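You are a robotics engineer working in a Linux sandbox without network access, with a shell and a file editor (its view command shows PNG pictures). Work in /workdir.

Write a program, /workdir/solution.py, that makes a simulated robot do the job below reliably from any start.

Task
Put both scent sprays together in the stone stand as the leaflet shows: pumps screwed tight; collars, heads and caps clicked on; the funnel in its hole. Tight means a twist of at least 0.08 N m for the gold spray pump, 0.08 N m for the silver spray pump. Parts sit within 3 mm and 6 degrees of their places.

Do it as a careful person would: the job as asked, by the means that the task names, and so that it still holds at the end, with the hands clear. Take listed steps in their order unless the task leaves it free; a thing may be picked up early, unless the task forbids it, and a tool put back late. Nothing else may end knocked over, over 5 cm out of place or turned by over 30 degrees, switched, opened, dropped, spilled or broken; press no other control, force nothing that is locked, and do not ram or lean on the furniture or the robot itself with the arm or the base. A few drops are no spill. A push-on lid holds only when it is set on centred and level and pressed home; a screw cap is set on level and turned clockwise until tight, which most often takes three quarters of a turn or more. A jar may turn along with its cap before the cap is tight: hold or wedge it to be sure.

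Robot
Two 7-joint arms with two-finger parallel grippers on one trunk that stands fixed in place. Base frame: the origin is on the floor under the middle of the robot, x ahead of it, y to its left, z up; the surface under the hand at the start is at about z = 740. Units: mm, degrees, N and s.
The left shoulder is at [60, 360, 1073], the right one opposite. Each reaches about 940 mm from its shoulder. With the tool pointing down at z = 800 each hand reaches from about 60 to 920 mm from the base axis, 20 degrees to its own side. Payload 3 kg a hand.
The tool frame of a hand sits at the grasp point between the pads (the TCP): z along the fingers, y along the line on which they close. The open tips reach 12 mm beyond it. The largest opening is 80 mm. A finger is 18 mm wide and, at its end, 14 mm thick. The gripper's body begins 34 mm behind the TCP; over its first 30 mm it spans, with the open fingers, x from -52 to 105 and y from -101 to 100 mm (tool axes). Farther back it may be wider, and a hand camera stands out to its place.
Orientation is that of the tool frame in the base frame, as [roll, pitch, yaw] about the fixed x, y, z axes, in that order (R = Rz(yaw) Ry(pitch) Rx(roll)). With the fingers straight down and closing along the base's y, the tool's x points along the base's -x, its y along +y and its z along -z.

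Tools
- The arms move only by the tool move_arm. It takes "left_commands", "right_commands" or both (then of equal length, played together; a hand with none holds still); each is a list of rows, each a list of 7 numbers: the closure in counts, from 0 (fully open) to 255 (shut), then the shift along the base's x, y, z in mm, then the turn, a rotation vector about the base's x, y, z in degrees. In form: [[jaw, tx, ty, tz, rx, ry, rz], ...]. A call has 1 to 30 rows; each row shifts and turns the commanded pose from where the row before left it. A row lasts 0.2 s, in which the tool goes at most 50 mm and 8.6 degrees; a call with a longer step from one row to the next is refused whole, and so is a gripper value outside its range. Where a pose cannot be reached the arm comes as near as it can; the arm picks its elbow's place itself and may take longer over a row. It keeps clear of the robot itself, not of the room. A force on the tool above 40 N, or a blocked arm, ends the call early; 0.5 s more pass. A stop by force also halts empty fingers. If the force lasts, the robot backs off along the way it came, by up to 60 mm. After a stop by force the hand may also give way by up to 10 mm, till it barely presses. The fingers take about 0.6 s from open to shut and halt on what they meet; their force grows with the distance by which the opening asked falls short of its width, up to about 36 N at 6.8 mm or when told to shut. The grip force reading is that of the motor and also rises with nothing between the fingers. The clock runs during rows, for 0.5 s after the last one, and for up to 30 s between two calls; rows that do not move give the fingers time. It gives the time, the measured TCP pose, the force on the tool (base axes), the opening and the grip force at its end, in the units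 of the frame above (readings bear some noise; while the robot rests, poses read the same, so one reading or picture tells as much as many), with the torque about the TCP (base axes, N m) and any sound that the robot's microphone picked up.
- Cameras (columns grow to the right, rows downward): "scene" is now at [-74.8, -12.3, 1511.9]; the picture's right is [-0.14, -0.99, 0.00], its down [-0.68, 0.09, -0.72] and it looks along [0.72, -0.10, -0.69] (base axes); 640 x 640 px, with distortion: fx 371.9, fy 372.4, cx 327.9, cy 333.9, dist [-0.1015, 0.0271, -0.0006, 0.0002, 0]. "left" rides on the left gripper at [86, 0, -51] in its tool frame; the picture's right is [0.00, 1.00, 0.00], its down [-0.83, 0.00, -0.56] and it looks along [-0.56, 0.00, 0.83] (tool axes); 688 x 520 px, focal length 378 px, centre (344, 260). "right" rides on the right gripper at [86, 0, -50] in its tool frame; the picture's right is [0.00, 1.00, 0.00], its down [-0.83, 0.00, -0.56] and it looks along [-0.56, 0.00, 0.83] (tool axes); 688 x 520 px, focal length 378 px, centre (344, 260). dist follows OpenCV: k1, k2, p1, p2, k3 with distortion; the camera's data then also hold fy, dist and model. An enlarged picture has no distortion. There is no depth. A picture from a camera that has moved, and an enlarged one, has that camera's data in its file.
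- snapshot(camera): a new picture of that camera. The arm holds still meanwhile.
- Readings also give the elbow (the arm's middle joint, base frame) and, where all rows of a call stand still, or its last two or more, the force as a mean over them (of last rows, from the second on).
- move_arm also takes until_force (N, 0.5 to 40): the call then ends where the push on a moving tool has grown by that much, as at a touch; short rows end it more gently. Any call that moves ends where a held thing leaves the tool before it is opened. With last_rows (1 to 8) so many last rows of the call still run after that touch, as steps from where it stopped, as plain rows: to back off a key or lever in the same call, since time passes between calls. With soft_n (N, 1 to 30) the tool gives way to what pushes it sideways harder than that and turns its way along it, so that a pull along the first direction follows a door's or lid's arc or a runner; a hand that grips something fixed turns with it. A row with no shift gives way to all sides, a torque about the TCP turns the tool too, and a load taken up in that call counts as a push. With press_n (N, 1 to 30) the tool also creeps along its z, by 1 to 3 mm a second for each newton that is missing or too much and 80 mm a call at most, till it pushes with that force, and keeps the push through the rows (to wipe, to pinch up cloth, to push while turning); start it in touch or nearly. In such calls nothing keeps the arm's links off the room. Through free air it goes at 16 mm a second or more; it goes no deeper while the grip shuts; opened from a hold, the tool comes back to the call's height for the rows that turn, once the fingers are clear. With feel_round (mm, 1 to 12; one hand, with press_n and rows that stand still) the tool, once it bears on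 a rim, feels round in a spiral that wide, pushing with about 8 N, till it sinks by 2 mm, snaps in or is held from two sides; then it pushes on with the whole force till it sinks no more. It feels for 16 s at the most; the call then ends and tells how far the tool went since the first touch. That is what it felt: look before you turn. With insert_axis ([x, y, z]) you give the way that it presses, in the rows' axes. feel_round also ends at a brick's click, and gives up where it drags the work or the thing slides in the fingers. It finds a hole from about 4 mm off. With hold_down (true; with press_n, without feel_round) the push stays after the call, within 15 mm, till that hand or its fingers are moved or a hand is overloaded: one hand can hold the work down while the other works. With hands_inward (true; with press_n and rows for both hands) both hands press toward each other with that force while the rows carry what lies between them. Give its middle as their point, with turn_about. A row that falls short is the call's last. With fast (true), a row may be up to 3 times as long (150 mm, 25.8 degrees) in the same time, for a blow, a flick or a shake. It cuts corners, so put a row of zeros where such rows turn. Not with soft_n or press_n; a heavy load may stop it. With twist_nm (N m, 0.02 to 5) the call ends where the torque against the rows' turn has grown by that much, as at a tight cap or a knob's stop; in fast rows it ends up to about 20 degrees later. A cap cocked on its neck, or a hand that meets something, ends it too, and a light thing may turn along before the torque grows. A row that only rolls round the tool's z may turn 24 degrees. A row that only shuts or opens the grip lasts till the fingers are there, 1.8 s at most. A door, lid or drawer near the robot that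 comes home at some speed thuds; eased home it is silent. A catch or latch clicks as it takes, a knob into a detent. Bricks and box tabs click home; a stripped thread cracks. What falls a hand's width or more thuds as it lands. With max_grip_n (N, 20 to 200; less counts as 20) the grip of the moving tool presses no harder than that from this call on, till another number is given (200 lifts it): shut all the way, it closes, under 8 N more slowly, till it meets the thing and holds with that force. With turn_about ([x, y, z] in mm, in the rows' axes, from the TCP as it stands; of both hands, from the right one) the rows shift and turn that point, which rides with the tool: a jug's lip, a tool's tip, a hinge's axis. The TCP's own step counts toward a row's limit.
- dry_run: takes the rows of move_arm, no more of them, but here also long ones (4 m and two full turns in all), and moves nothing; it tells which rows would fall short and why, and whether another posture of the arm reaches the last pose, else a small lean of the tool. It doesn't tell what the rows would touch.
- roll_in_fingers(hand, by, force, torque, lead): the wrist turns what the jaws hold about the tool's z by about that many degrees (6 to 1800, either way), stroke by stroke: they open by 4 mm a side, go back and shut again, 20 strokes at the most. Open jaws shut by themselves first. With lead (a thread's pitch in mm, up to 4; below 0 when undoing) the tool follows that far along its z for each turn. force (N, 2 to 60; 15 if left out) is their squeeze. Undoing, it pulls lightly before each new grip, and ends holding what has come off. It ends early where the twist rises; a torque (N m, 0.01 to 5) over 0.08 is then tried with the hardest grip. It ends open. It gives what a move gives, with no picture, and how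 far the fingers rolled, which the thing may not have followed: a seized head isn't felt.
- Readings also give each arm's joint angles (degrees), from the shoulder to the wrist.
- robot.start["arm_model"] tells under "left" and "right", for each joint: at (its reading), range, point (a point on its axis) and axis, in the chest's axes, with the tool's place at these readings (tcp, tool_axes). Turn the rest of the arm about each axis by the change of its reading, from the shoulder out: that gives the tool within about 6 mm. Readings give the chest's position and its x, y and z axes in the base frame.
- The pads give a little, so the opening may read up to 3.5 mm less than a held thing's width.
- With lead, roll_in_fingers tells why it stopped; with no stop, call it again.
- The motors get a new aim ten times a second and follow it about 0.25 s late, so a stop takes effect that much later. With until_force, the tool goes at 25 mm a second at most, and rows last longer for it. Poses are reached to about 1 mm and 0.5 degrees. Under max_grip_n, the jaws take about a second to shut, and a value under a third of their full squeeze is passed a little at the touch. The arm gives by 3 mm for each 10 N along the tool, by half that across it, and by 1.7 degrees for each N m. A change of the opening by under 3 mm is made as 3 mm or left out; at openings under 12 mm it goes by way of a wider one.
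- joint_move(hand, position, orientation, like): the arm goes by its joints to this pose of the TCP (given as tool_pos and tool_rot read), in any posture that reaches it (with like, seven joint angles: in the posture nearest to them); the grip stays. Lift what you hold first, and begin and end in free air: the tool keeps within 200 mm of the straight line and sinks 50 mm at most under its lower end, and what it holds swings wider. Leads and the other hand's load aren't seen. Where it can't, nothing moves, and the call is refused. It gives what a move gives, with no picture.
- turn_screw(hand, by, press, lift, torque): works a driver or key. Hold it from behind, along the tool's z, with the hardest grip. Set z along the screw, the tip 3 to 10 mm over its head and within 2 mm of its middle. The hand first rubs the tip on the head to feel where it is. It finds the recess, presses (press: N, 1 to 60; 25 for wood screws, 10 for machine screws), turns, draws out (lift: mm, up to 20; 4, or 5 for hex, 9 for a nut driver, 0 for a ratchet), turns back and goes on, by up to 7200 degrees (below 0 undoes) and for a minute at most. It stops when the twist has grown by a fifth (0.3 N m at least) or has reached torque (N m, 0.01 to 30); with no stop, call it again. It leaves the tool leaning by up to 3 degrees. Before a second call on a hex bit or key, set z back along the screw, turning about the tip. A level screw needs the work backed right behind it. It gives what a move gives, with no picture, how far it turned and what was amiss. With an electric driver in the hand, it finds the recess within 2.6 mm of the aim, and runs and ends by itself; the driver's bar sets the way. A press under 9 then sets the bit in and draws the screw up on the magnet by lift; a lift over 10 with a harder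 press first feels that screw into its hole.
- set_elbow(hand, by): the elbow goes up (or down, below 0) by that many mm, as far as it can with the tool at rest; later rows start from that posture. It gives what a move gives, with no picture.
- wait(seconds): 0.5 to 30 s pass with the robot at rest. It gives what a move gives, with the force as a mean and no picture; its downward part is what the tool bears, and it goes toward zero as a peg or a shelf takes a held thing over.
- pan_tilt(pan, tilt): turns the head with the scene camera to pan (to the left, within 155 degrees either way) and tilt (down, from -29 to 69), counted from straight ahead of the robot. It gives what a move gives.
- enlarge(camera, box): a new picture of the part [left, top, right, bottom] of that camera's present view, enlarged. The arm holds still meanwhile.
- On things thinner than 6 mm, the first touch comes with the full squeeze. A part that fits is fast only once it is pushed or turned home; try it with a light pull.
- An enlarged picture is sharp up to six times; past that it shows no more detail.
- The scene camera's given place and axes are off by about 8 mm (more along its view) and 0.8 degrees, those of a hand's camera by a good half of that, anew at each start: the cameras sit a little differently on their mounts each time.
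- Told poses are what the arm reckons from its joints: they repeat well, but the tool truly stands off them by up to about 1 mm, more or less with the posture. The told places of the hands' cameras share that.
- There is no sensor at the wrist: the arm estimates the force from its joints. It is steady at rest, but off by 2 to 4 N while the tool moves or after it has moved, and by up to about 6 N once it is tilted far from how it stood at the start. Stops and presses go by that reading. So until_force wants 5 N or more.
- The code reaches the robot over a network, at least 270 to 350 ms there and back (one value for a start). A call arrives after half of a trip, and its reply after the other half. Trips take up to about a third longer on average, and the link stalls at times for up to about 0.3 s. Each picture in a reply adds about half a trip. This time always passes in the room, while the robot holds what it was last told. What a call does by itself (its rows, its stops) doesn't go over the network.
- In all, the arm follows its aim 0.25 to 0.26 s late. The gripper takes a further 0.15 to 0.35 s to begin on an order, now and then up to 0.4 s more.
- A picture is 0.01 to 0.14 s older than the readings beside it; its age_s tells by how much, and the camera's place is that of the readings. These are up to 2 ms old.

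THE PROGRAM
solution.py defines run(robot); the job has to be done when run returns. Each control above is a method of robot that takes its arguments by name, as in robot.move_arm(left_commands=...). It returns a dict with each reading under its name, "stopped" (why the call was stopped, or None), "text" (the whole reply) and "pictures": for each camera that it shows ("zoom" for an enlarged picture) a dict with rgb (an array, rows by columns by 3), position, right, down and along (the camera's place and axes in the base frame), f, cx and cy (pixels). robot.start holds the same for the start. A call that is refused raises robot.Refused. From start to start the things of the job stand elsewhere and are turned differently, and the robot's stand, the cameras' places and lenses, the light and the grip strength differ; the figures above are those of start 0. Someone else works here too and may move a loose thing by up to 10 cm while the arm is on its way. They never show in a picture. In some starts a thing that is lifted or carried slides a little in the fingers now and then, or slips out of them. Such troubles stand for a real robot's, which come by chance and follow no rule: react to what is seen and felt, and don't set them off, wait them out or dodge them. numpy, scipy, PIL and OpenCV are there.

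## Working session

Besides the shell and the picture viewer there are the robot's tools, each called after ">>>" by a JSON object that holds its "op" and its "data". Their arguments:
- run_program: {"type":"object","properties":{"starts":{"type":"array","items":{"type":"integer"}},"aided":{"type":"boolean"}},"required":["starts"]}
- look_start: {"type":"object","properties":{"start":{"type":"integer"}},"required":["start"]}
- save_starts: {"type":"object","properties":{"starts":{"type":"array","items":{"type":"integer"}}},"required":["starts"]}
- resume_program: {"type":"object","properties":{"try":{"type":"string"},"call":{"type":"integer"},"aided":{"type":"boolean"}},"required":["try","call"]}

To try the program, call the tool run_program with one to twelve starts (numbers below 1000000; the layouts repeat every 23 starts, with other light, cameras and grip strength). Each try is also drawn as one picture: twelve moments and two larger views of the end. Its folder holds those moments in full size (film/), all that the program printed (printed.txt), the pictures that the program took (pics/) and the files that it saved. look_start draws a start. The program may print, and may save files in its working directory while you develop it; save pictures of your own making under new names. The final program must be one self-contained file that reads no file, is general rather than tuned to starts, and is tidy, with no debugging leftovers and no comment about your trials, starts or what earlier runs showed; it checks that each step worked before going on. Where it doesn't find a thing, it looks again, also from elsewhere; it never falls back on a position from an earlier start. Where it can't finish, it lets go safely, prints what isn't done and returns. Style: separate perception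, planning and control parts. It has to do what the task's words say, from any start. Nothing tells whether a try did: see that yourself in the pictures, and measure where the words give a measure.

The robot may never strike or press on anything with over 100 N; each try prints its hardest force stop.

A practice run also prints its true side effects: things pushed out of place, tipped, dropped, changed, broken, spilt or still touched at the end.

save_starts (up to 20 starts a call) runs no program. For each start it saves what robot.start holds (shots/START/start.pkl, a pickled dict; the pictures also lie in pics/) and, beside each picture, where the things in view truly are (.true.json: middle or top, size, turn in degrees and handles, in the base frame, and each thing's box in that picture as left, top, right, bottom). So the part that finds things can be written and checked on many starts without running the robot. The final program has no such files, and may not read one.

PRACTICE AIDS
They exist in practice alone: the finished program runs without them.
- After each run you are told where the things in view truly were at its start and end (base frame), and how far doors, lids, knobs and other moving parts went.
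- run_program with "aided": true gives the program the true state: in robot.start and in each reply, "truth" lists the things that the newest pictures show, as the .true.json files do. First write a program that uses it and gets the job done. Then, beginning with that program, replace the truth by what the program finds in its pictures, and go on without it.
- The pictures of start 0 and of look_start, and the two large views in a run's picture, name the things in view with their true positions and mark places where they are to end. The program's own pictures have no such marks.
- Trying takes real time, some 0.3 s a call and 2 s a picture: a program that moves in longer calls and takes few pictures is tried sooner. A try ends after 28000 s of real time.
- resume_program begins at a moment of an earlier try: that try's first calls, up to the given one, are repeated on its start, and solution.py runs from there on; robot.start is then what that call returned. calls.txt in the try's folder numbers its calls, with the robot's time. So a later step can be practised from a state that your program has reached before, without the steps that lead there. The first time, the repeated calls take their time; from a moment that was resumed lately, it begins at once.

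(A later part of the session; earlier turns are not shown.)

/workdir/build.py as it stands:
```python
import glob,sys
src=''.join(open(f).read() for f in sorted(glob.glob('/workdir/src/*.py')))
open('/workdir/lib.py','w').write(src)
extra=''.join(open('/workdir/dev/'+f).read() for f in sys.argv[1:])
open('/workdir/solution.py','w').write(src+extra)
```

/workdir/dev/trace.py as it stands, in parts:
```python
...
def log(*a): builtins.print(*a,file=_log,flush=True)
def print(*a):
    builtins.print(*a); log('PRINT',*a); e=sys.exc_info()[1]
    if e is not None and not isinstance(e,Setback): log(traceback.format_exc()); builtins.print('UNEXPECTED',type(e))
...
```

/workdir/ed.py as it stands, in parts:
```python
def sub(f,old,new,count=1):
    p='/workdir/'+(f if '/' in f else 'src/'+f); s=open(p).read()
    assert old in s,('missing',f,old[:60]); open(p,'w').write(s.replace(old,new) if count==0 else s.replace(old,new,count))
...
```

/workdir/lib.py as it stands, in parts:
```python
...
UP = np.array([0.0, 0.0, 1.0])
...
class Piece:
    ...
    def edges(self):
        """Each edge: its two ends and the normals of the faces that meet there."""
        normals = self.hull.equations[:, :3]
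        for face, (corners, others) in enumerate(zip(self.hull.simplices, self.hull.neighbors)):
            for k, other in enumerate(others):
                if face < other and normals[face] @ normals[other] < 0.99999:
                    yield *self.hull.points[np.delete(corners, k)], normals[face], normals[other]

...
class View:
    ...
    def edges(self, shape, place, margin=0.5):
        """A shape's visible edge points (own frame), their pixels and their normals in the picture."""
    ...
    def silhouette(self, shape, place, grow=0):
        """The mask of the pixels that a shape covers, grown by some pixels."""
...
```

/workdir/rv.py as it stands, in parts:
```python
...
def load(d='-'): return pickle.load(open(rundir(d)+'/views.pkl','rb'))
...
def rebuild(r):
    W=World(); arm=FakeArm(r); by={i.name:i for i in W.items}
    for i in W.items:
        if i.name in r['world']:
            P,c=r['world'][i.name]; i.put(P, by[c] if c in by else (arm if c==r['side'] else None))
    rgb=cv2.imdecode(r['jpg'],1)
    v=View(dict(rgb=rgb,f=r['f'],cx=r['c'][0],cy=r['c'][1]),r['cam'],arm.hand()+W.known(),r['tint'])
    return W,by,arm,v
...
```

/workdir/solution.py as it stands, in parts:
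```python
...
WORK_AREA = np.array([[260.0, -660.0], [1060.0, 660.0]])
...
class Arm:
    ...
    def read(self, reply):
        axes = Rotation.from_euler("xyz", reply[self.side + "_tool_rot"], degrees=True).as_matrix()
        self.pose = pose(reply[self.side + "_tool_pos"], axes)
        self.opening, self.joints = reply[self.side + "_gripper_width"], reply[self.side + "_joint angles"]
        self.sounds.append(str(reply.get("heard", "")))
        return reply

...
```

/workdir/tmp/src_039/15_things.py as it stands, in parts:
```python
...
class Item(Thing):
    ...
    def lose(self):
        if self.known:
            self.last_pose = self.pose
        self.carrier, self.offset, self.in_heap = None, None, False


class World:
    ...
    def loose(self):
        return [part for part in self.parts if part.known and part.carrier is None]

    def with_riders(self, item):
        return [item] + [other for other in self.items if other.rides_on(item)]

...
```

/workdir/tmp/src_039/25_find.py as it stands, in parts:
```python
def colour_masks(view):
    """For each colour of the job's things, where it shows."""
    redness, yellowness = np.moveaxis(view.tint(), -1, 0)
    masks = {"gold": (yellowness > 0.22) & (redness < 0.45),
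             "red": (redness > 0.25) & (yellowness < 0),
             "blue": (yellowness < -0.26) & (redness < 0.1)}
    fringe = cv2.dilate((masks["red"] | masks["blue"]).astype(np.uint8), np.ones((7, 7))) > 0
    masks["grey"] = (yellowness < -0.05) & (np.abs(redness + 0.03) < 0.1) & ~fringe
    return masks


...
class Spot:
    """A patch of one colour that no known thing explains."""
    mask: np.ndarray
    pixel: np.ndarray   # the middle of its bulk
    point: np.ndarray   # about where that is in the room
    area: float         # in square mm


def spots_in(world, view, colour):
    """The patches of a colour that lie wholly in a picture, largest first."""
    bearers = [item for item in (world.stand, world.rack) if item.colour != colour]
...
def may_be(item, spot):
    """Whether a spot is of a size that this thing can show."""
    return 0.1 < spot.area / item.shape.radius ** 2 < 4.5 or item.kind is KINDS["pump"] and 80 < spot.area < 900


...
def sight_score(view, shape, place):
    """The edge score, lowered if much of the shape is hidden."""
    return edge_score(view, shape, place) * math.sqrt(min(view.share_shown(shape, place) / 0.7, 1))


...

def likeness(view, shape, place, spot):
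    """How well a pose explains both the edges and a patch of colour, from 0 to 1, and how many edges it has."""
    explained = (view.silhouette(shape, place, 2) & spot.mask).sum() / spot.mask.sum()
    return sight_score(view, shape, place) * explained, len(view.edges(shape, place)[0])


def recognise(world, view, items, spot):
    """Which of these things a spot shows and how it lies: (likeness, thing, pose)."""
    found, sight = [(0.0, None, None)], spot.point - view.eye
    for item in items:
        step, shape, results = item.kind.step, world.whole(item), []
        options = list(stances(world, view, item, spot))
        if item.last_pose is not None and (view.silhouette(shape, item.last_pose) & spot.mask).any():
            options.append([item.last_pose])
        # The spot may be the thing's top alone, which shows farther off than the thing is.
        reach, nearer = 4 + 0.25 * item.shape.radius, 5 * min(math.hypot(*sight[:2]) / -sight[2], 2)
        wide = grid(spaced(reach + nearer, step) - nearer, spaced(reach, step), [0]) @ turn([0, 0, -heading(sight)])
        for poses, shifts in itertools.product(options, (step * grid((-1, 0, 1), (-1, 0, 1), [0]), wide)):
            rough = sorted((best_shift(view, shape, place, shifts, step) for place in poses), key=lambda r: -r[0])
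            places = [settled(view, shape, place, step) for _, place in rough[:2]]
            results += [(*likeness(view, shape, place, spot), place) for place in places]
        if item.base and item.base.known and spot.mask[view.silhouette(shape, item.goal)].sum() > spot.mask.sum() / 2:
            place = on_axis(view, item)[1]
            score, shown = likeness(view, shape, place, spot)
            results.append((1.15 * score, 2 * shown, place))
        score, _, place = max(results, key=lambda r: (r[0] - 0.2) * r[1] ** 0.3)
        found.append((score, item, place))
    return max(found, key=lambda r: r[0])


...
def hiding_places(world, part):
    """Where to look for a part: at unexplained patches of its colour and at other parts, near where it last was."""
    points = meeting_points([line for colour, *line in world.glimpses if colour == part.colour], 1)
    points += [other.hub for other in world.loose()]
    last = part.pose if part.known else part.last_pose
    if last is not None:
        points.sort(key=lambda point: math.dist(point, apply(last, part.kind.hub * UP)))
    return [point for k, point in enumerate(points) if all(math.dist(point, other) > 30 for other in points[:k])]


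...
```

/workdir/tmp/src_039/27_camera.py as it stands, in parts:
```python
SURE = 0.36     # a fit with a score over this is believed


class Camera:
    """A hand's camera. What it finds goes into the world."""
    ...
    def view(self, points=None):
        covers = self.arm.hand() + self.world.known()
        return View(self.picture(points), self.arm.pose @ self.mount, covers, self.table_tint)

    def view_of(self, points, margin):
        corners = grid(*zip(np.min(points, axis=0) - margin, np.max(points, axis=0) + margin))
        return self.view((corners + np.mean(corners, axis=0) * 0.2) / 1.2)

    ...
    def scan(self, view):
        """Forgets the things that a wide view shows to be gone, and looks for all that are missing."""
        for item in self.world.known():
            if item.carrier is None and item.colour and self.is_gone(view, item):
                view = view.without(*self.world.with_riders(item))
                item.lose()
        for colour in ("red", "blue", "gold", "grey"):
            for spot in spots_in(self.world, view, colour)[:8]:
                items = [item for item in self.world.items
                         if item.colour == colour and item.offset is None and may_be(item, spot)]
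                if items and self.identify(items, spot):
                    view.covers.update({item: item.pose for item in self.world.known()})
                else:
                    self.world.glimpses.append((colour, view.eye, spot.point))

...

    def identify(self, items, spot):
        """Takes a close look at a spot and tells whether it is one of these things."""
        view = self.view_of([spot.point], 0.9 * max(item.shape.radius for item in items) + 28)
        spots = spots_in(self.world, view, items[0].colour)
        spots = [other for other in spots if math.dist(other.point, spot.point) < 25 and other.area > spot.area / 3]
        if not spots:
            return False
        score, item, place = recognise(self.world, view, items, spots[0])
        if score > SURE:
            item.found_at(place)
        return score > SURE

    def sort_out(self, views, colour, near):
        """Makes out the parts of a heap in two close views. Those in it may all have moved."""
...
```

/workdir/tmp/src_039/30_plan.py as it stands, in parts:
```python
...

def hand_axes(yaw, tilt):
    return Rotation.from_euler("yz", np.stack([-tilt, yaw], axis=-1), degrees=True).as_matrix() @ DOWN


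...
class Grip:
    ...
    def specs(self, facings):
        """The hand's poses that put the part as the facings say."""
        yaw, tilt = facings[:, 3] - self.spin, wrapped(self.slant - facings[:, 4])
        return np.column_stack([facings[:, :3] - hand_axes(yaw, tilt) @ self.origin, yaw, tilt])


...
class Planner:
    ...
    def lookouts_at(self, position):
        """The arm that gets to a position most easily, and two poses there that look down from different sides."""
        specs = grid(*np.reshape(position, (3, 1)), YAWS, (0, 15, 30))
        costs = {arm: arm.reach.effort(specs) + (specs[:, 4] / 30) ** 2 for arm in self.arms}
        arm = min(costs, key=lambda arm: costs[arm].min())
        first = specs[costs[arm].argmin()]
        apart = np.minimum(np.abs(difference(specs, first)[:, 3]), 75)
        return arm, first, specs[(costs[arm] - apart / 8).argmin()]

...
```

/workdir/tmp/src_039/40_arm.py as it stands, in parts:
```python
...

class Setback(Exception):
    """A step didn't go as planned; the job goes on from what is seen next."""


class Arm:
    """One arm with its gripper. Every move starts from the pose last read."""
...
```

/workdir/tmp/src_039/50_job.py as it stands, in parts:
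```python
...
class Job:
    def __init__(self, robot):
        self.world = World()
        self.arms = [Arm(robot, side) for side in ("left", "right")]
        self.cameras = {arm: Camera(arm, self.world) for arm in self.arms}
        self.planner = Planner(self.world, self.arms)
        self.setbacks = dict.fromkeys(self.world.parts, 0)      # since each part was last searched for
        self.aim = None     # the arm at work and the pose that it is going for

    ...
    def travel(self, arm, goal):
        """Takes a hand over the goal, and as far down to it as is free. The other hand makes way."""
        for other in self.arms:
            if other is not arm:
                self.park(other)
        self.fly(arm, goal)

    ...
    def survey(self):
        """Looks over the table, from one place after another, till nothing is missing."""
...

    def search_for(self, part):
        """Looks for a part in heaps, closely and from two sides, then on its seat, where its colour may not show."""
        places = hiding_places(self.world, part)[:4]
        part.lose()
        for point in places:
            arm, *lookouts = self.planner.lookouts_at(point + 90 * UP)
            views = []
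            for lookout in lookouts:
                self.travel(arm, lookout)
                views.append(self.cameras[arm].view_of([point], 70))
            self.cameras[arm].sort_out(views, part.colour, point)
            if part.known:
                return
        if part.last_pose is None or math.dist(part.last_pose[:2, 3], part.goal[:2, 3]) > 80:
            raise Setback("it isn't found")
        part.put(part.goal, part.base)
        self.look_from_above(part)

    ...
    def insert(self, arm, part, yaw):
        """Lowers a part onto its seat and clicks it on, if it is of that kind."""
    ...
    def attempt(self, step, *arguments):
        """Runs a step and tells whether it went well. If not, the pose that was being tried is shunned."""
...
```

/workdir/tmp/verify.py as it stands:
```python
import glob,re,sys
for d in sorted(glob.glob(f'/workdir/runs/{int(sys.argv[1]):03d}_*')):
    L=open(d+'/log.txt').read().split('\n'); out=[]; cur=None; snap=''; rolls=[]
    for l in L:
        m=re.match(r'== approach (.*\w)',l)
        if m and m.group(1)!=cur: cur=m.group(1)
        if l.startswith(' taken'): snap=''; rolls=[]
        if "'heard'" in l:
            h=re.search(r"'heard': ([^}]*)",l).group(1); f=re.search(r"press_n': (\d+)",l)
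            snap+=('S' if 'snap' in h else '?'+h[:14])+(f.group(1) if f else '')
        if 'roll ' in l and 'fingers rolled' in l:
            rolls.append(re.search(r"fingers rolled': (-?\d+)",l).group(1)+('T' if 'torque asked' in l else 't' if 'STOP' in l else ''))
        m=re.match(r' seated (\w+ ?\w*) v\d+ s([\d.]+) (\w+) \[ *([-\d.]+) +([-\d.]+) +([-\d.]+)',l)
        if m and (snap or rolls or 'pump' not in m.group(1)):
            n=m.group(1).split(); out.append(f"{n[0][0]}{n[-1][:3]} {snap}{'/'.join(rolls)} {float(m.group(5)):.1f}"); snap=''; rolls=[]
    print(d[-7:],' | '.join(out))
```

View /workdir/tmp/m.png

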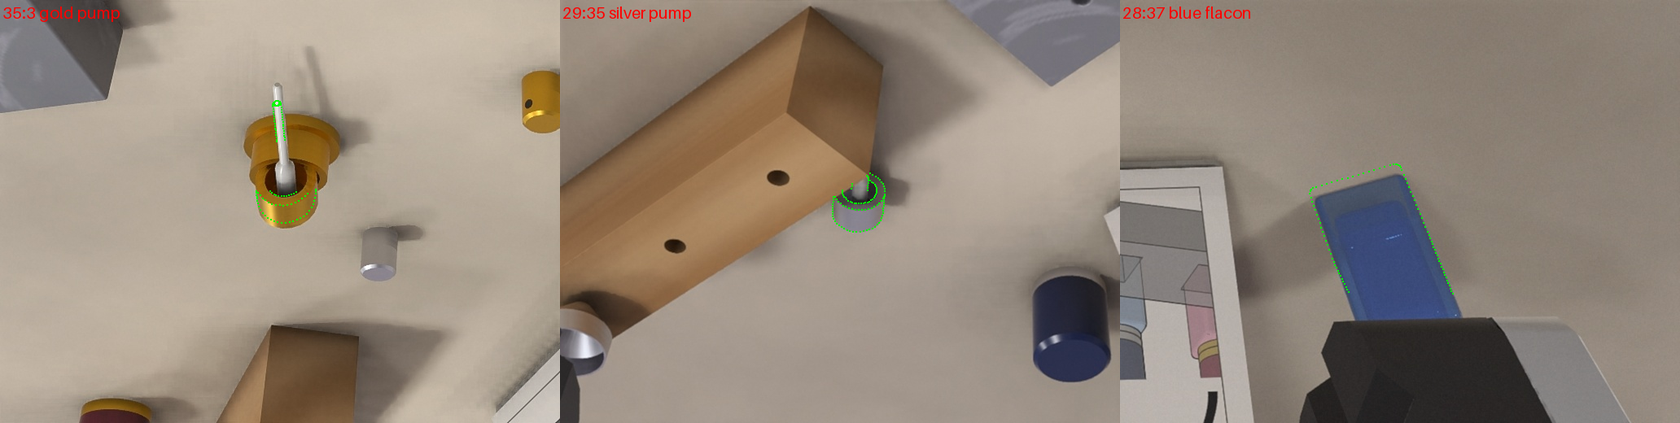

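```bash
cd /workdir && cat ed.py && python3 - <<'EOF'
from ed import sub
f='src/25_find.py'
sub(f,'''def colour_masks(view):''','''SURE = 0.36     # a fit with a score over this is believed


def colour_masks(view):''')
sub('src/27_camera.py','''SURE = 0.36     # a fit with a score over this is believed


''','')
sub(f,'''def likeness(view, shape, place, spot):
    """How well a pose explains both the edges and a patch of colour, from 0 to 1, and how many edges it has."""
    explained = (view.silhouette(shape, place, 2) & spot.mask).sum() / spot.mask.sum()
    return sight_score(view, shape, place) * explained, len(view.edges(shape, place)[0])
''','''def likeness(view, shape, place, spot):
    """How well a pose explains both the edges and a patch of colour, from 0 to 1, and how many edges it has."""
    explained = spot.share_in(view.silhouette(shape, place, 2))
    return sight_score(view, shape, place) * explained, len(view.edges(shape, place)[0])


def evidence(score, edge_count):
    """How much speaks for a fit: what it scores over chance counts more the more edges it has."""
    return (score - 0.2) * edge_count ** 0.3
''')
sub(f,'''    area: float         # in square mm
''','''    area: float         # in square mm

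    def share_in(self, outline):
        return (outline & self.mask).sum() / self.mask.sum()
''')
sub(f,'''    found, sight = [(0.0, None, None)], spot.point - view.eye''','''    found, sight = [], spot.point - view.eye''')
sub(f,'''(view.silhouette(shape, item.last_pose) & spot.mask).any():''','''spot.share_in(view.silhouette(shape, item.last_pose)) > 0:''')
sub(f,'''spot.mask[view.silhouette(shape, item.goal)].sum() > spot.mask.sum() / 2:''','''spot.share_in(view.silhouette(shape, item.goal)) > 0.5:''')
sub(f,'''        score, _, place = max(results, key=lambda r: (r[0] - 0.2) * r[1] ** 0.3)
        found.append((score, item, place))
    return max(found, key=lambda r: r[0])
''','''        score, shown, place = max(results, key=lambda r: evidence(*r[:2]))
        # A small shape may fit within a larger thing's patch, but it leaves the patch's corners bare.
        filled = spot.share_in(view.silhouette(shape, place))
        found.append((score > SURE, evidence(score * filled ** 2, shown), score, item, place))
    return max(found, key=lambda r: r[:2])[2:]
''')
sub('src/15_things.py','''    def with_riders(self, item):''','''    def forget(self, colour):
        """Gives up the loose parts of a colour, so that they are told apart afresh."""
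        for part in self.loose():
            if part.colour == colour:
                part.lose()

    def with_riders(self, item):''')
S='''class Setback(Exception):
    """A step didn't go as planned; the job goes on from what is seen next."""


'''
sub('src/40_arm.py',S,'')
sub('src/30_plan.py','def hand_axes(yaw, tilt):',S+'def hand_axes(yaw, tilt):')
sub('src/30_plan.py','''        first = specs[costs[arm].argmin()]
''','''        if np.isinf(costs[arm].min()):
            raise Setback("a place to look at is out of reach")
        first = specs[costs[arm].argmin()]
''')
f='src/50_job.py'
sub(f,'''        self.aim = None     # the arm''','''        self.searches = dict.fromkeys(self.world.parts, 0)
        self.aim = None     # the arm''')
sub(f,'''    def search_for(self, part):
        """Looks for a part in heaps, closely and from two sides, then on its seat, where its colour may not show."""
        places = hiding_places(self.world, part)[:4]
        part.lose()
        for point in places:
            arm, *lookouts = self.planner.lookouts_at(point + 90 * UP)
            views = []
            for lookout in lookouts:
                self.travel(arm, lookout)
                views.append(self.cameras[arm].view_of([point], 70))
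            self.cameras[arm].sort_out(views, part.colour, point)
            if part.known:
                return
''','''    def look_into(self, point, colour):
        """Looks at a place closely and from two sides."""
        arm, *lookouts = self.planner.lookouts_at(point + 90 * UP)
        views = []
        for lookout in lookouts:
            self.travel(arm, lookout)
            views.append(self.cameras[arm].view_of([point], 70))
        self.cameras[arm].sort_out(views, colour, point)

    def search_for(self, part):
        """Looks for a part in heaps, more of them each time, then on its seat, where its colour may not show."""
        self.searches[part] += 1
        if self.searches[part] % 3 == 2:    # it may have been mistaken for another part, or another one for it
            self.world.forget(part.colour)
            self.survey()
            if part.known:
                return
        places = hiding_places(self.world, part)[:3 + self.searches[part]]
        part.lose()
        for point in places:
            if self.attempt(self.look_into, point, part.colour) and part.known:
                return
''')
EOF
python3 build.py && python3 - <<'EOF'
import pickle,numpy as np
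R=pickle.load(open('/workdir/tmp/rank.pkl','rb'))
f=lambda r:(r['sc']>.36,(r['sc']*r['ex'][0]**2-.2)*r['n']**.3)
M=[]
for d,k,name,a,res in R:
    if name not in res or len(res)<2: continue
    o=max((x for x in res if x!=name),key=lambda x:f(res[x]))
    if f(res[o])[0]: M.append((round(f(res[o])[1]/f(res[name])[1],2),d,k,name,o))
print(len(M),sorted(M,reverse=True)[:8])
EOF
OMP_NUM_THREADS=1 python3 - <<'EOF'
import sys; sys.path.insert(0,'/workdir')
from rv import *
for d,k,c,ns in (('42:93',12,'gold',('gold pump','gold head')),('29:35',24,'grey',('silver pump','silver head')),('28:34',6,'gold',('gold pump','gold head')),('38:43',8,'gold',('gold pump','gold head'))):
    r=load(d)[k]; W,by,arm,v=rebuild(r); n,P=r['fits'][0]
    s=[s for s in spots_in(W,v,c) if s.share_in(v.silhouette(by[n].shape,P))>0][0]
    sc,it,P=recognise(W,v,[by[n] for n in ns],s); print(d,round(sc,2),it.name)
EOF
```

```text
def sub(f,old,new,count=1):
    p='/workdir/'+(f if '/' in f else 'src/'+f); s=open(p).read()
    assert old in s,('missing',f,old[:60]); open(p,'w').write(s.replace(old,new) if count==0 else s.replace(old,new,count))
def between(f,a,b,new):
    p='/workdir/'+(f if '/' in f else 'src/'+f); s=open(p).read()
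    i=s.index(a); j=s.index(b,i+1) if b else len(s); open(p,'w').write(s[:i]+new+s[j:])
181 [(np.float64(1.4), 's/035_start3', 33, 'gold pump', 'gold collar'), (np.float64(0.85), '/029_start35', 24, 'silver pump', 'silver head'), (np.float64(0.72), '/028_start37', 5, 'blue flacon', 'blue cap'), (np.float64(0.66), '/042_start93', 12, 'gold pump', 'gold head'), (np.float64(0.58), '/029_start37', 5, 'blue flacon', 'blue cap'), (np.float64(0.55), '/030_start23', 13, 'gold pump', 'gold head'), (np.float64(0.54), '/039_start69', 13, 'gold pump', 'gold head'), (np.float64(0.53), '/030_start47', 12, 'gold pump', 'gold head')]
42:93 0.53 gold pump
29:35 0.39 silver pump
28:34 0.49 gold pump
38:43 0.51 gold pump
```

```bash
cd /workdir && cat > dev/mislabel.py <<'EOF'

_good=recognise; _forced=[]
def recognise(world,view,items,spot):
    r=_good(world,view,items,spot)
    heads=[i for i in items if i.name=='gold head']
    if not _forced and r[1].name=='gold pump' and heads:
        _forced.append(1); log('FORCED'); return _good(world,view,heads,spot)
    return r
EOF
python3 build.py trace.py mislabel.py && python3 -c "import solution"
```

```text
(no output)
```

>>> {"op": "run_program", "data": {"starts": [93], "aided": true}}

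```text
start 93: the program ran to its end; ended at 1788 s after 1068 calls; force stops 0; side effects: none; picture: runs/043_start93/film.png
truly, at the start (base frame, mm): stone stand middle [650.0, 65.0, 753.0], turned -95.0 degrees; pink flacon middle [618.0, 256.0, 777.0], turned 23.0 degrees; blue flacon middle [730.0, 230.0, 777.0], turned -123.0 degrees; little funnel middle [735.0, -225.0, 800.0], turned -90.0 degrees; gold spray pump middle [574.0, -85.0, 751.0], turned -47.0 degrees; gold collar middle [737.0, 333.0, 747.0], turned -24.0 degrees; gold spray head middle [572.0, -191.0, 748.0], turned 161.0 degrees; red flacon cap middle [483.0, 71.0, 758.0], turned 81.0 degrees; silver spray pump middle [749.0, -30.0, 751.0], turned 34.0 degrees; silver collar middle [743.0, 130.0, 747.0], turned 63.0 degrees; silver spray head middle [639.0, -223.0, 748.0], turned 168.0 degrees; blue flacon cap middle [741.0, 70.0, 758.0], turned 80.0 degrees; scent spray leaflet middle [933.0, 131.0, 873.0], turned -100.0 degrees
truly, at the end (base frame, mm): stone stand middle [650.0, 65.0, 753.0], turned -95.0 degrees; pink flacon middle [655.0, 116.0, 785.0], turned -5.0 degrees; blue flacon middle [649.0, 47.0, 785.0], turned 175.0 degrees; little funnel middle [644.0, -5.0, 768.0], turned -57.0 degrees; gold collar middle [655.0, 116.0, 818.0], turned -38.0 degrees; red flacon cap middle [655.0, 116.0, 833.0], turned 98.0 degrees; silver spray pump middle [649.0, 47.0, 798.0], turned 60.0 degrees; silver collar middle [649.0, 47.0, 818.0], turned 17.0 degrees; silver spray head middle [649.0, 47.0, 835.0], turned -147.0 degrees; blue flacon cap middle [649.0, 47.0, 833.0], turned 170.0 degrees
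a place to look at is out of reach
gold pump: it isn't found
Both sprays are put together.
```

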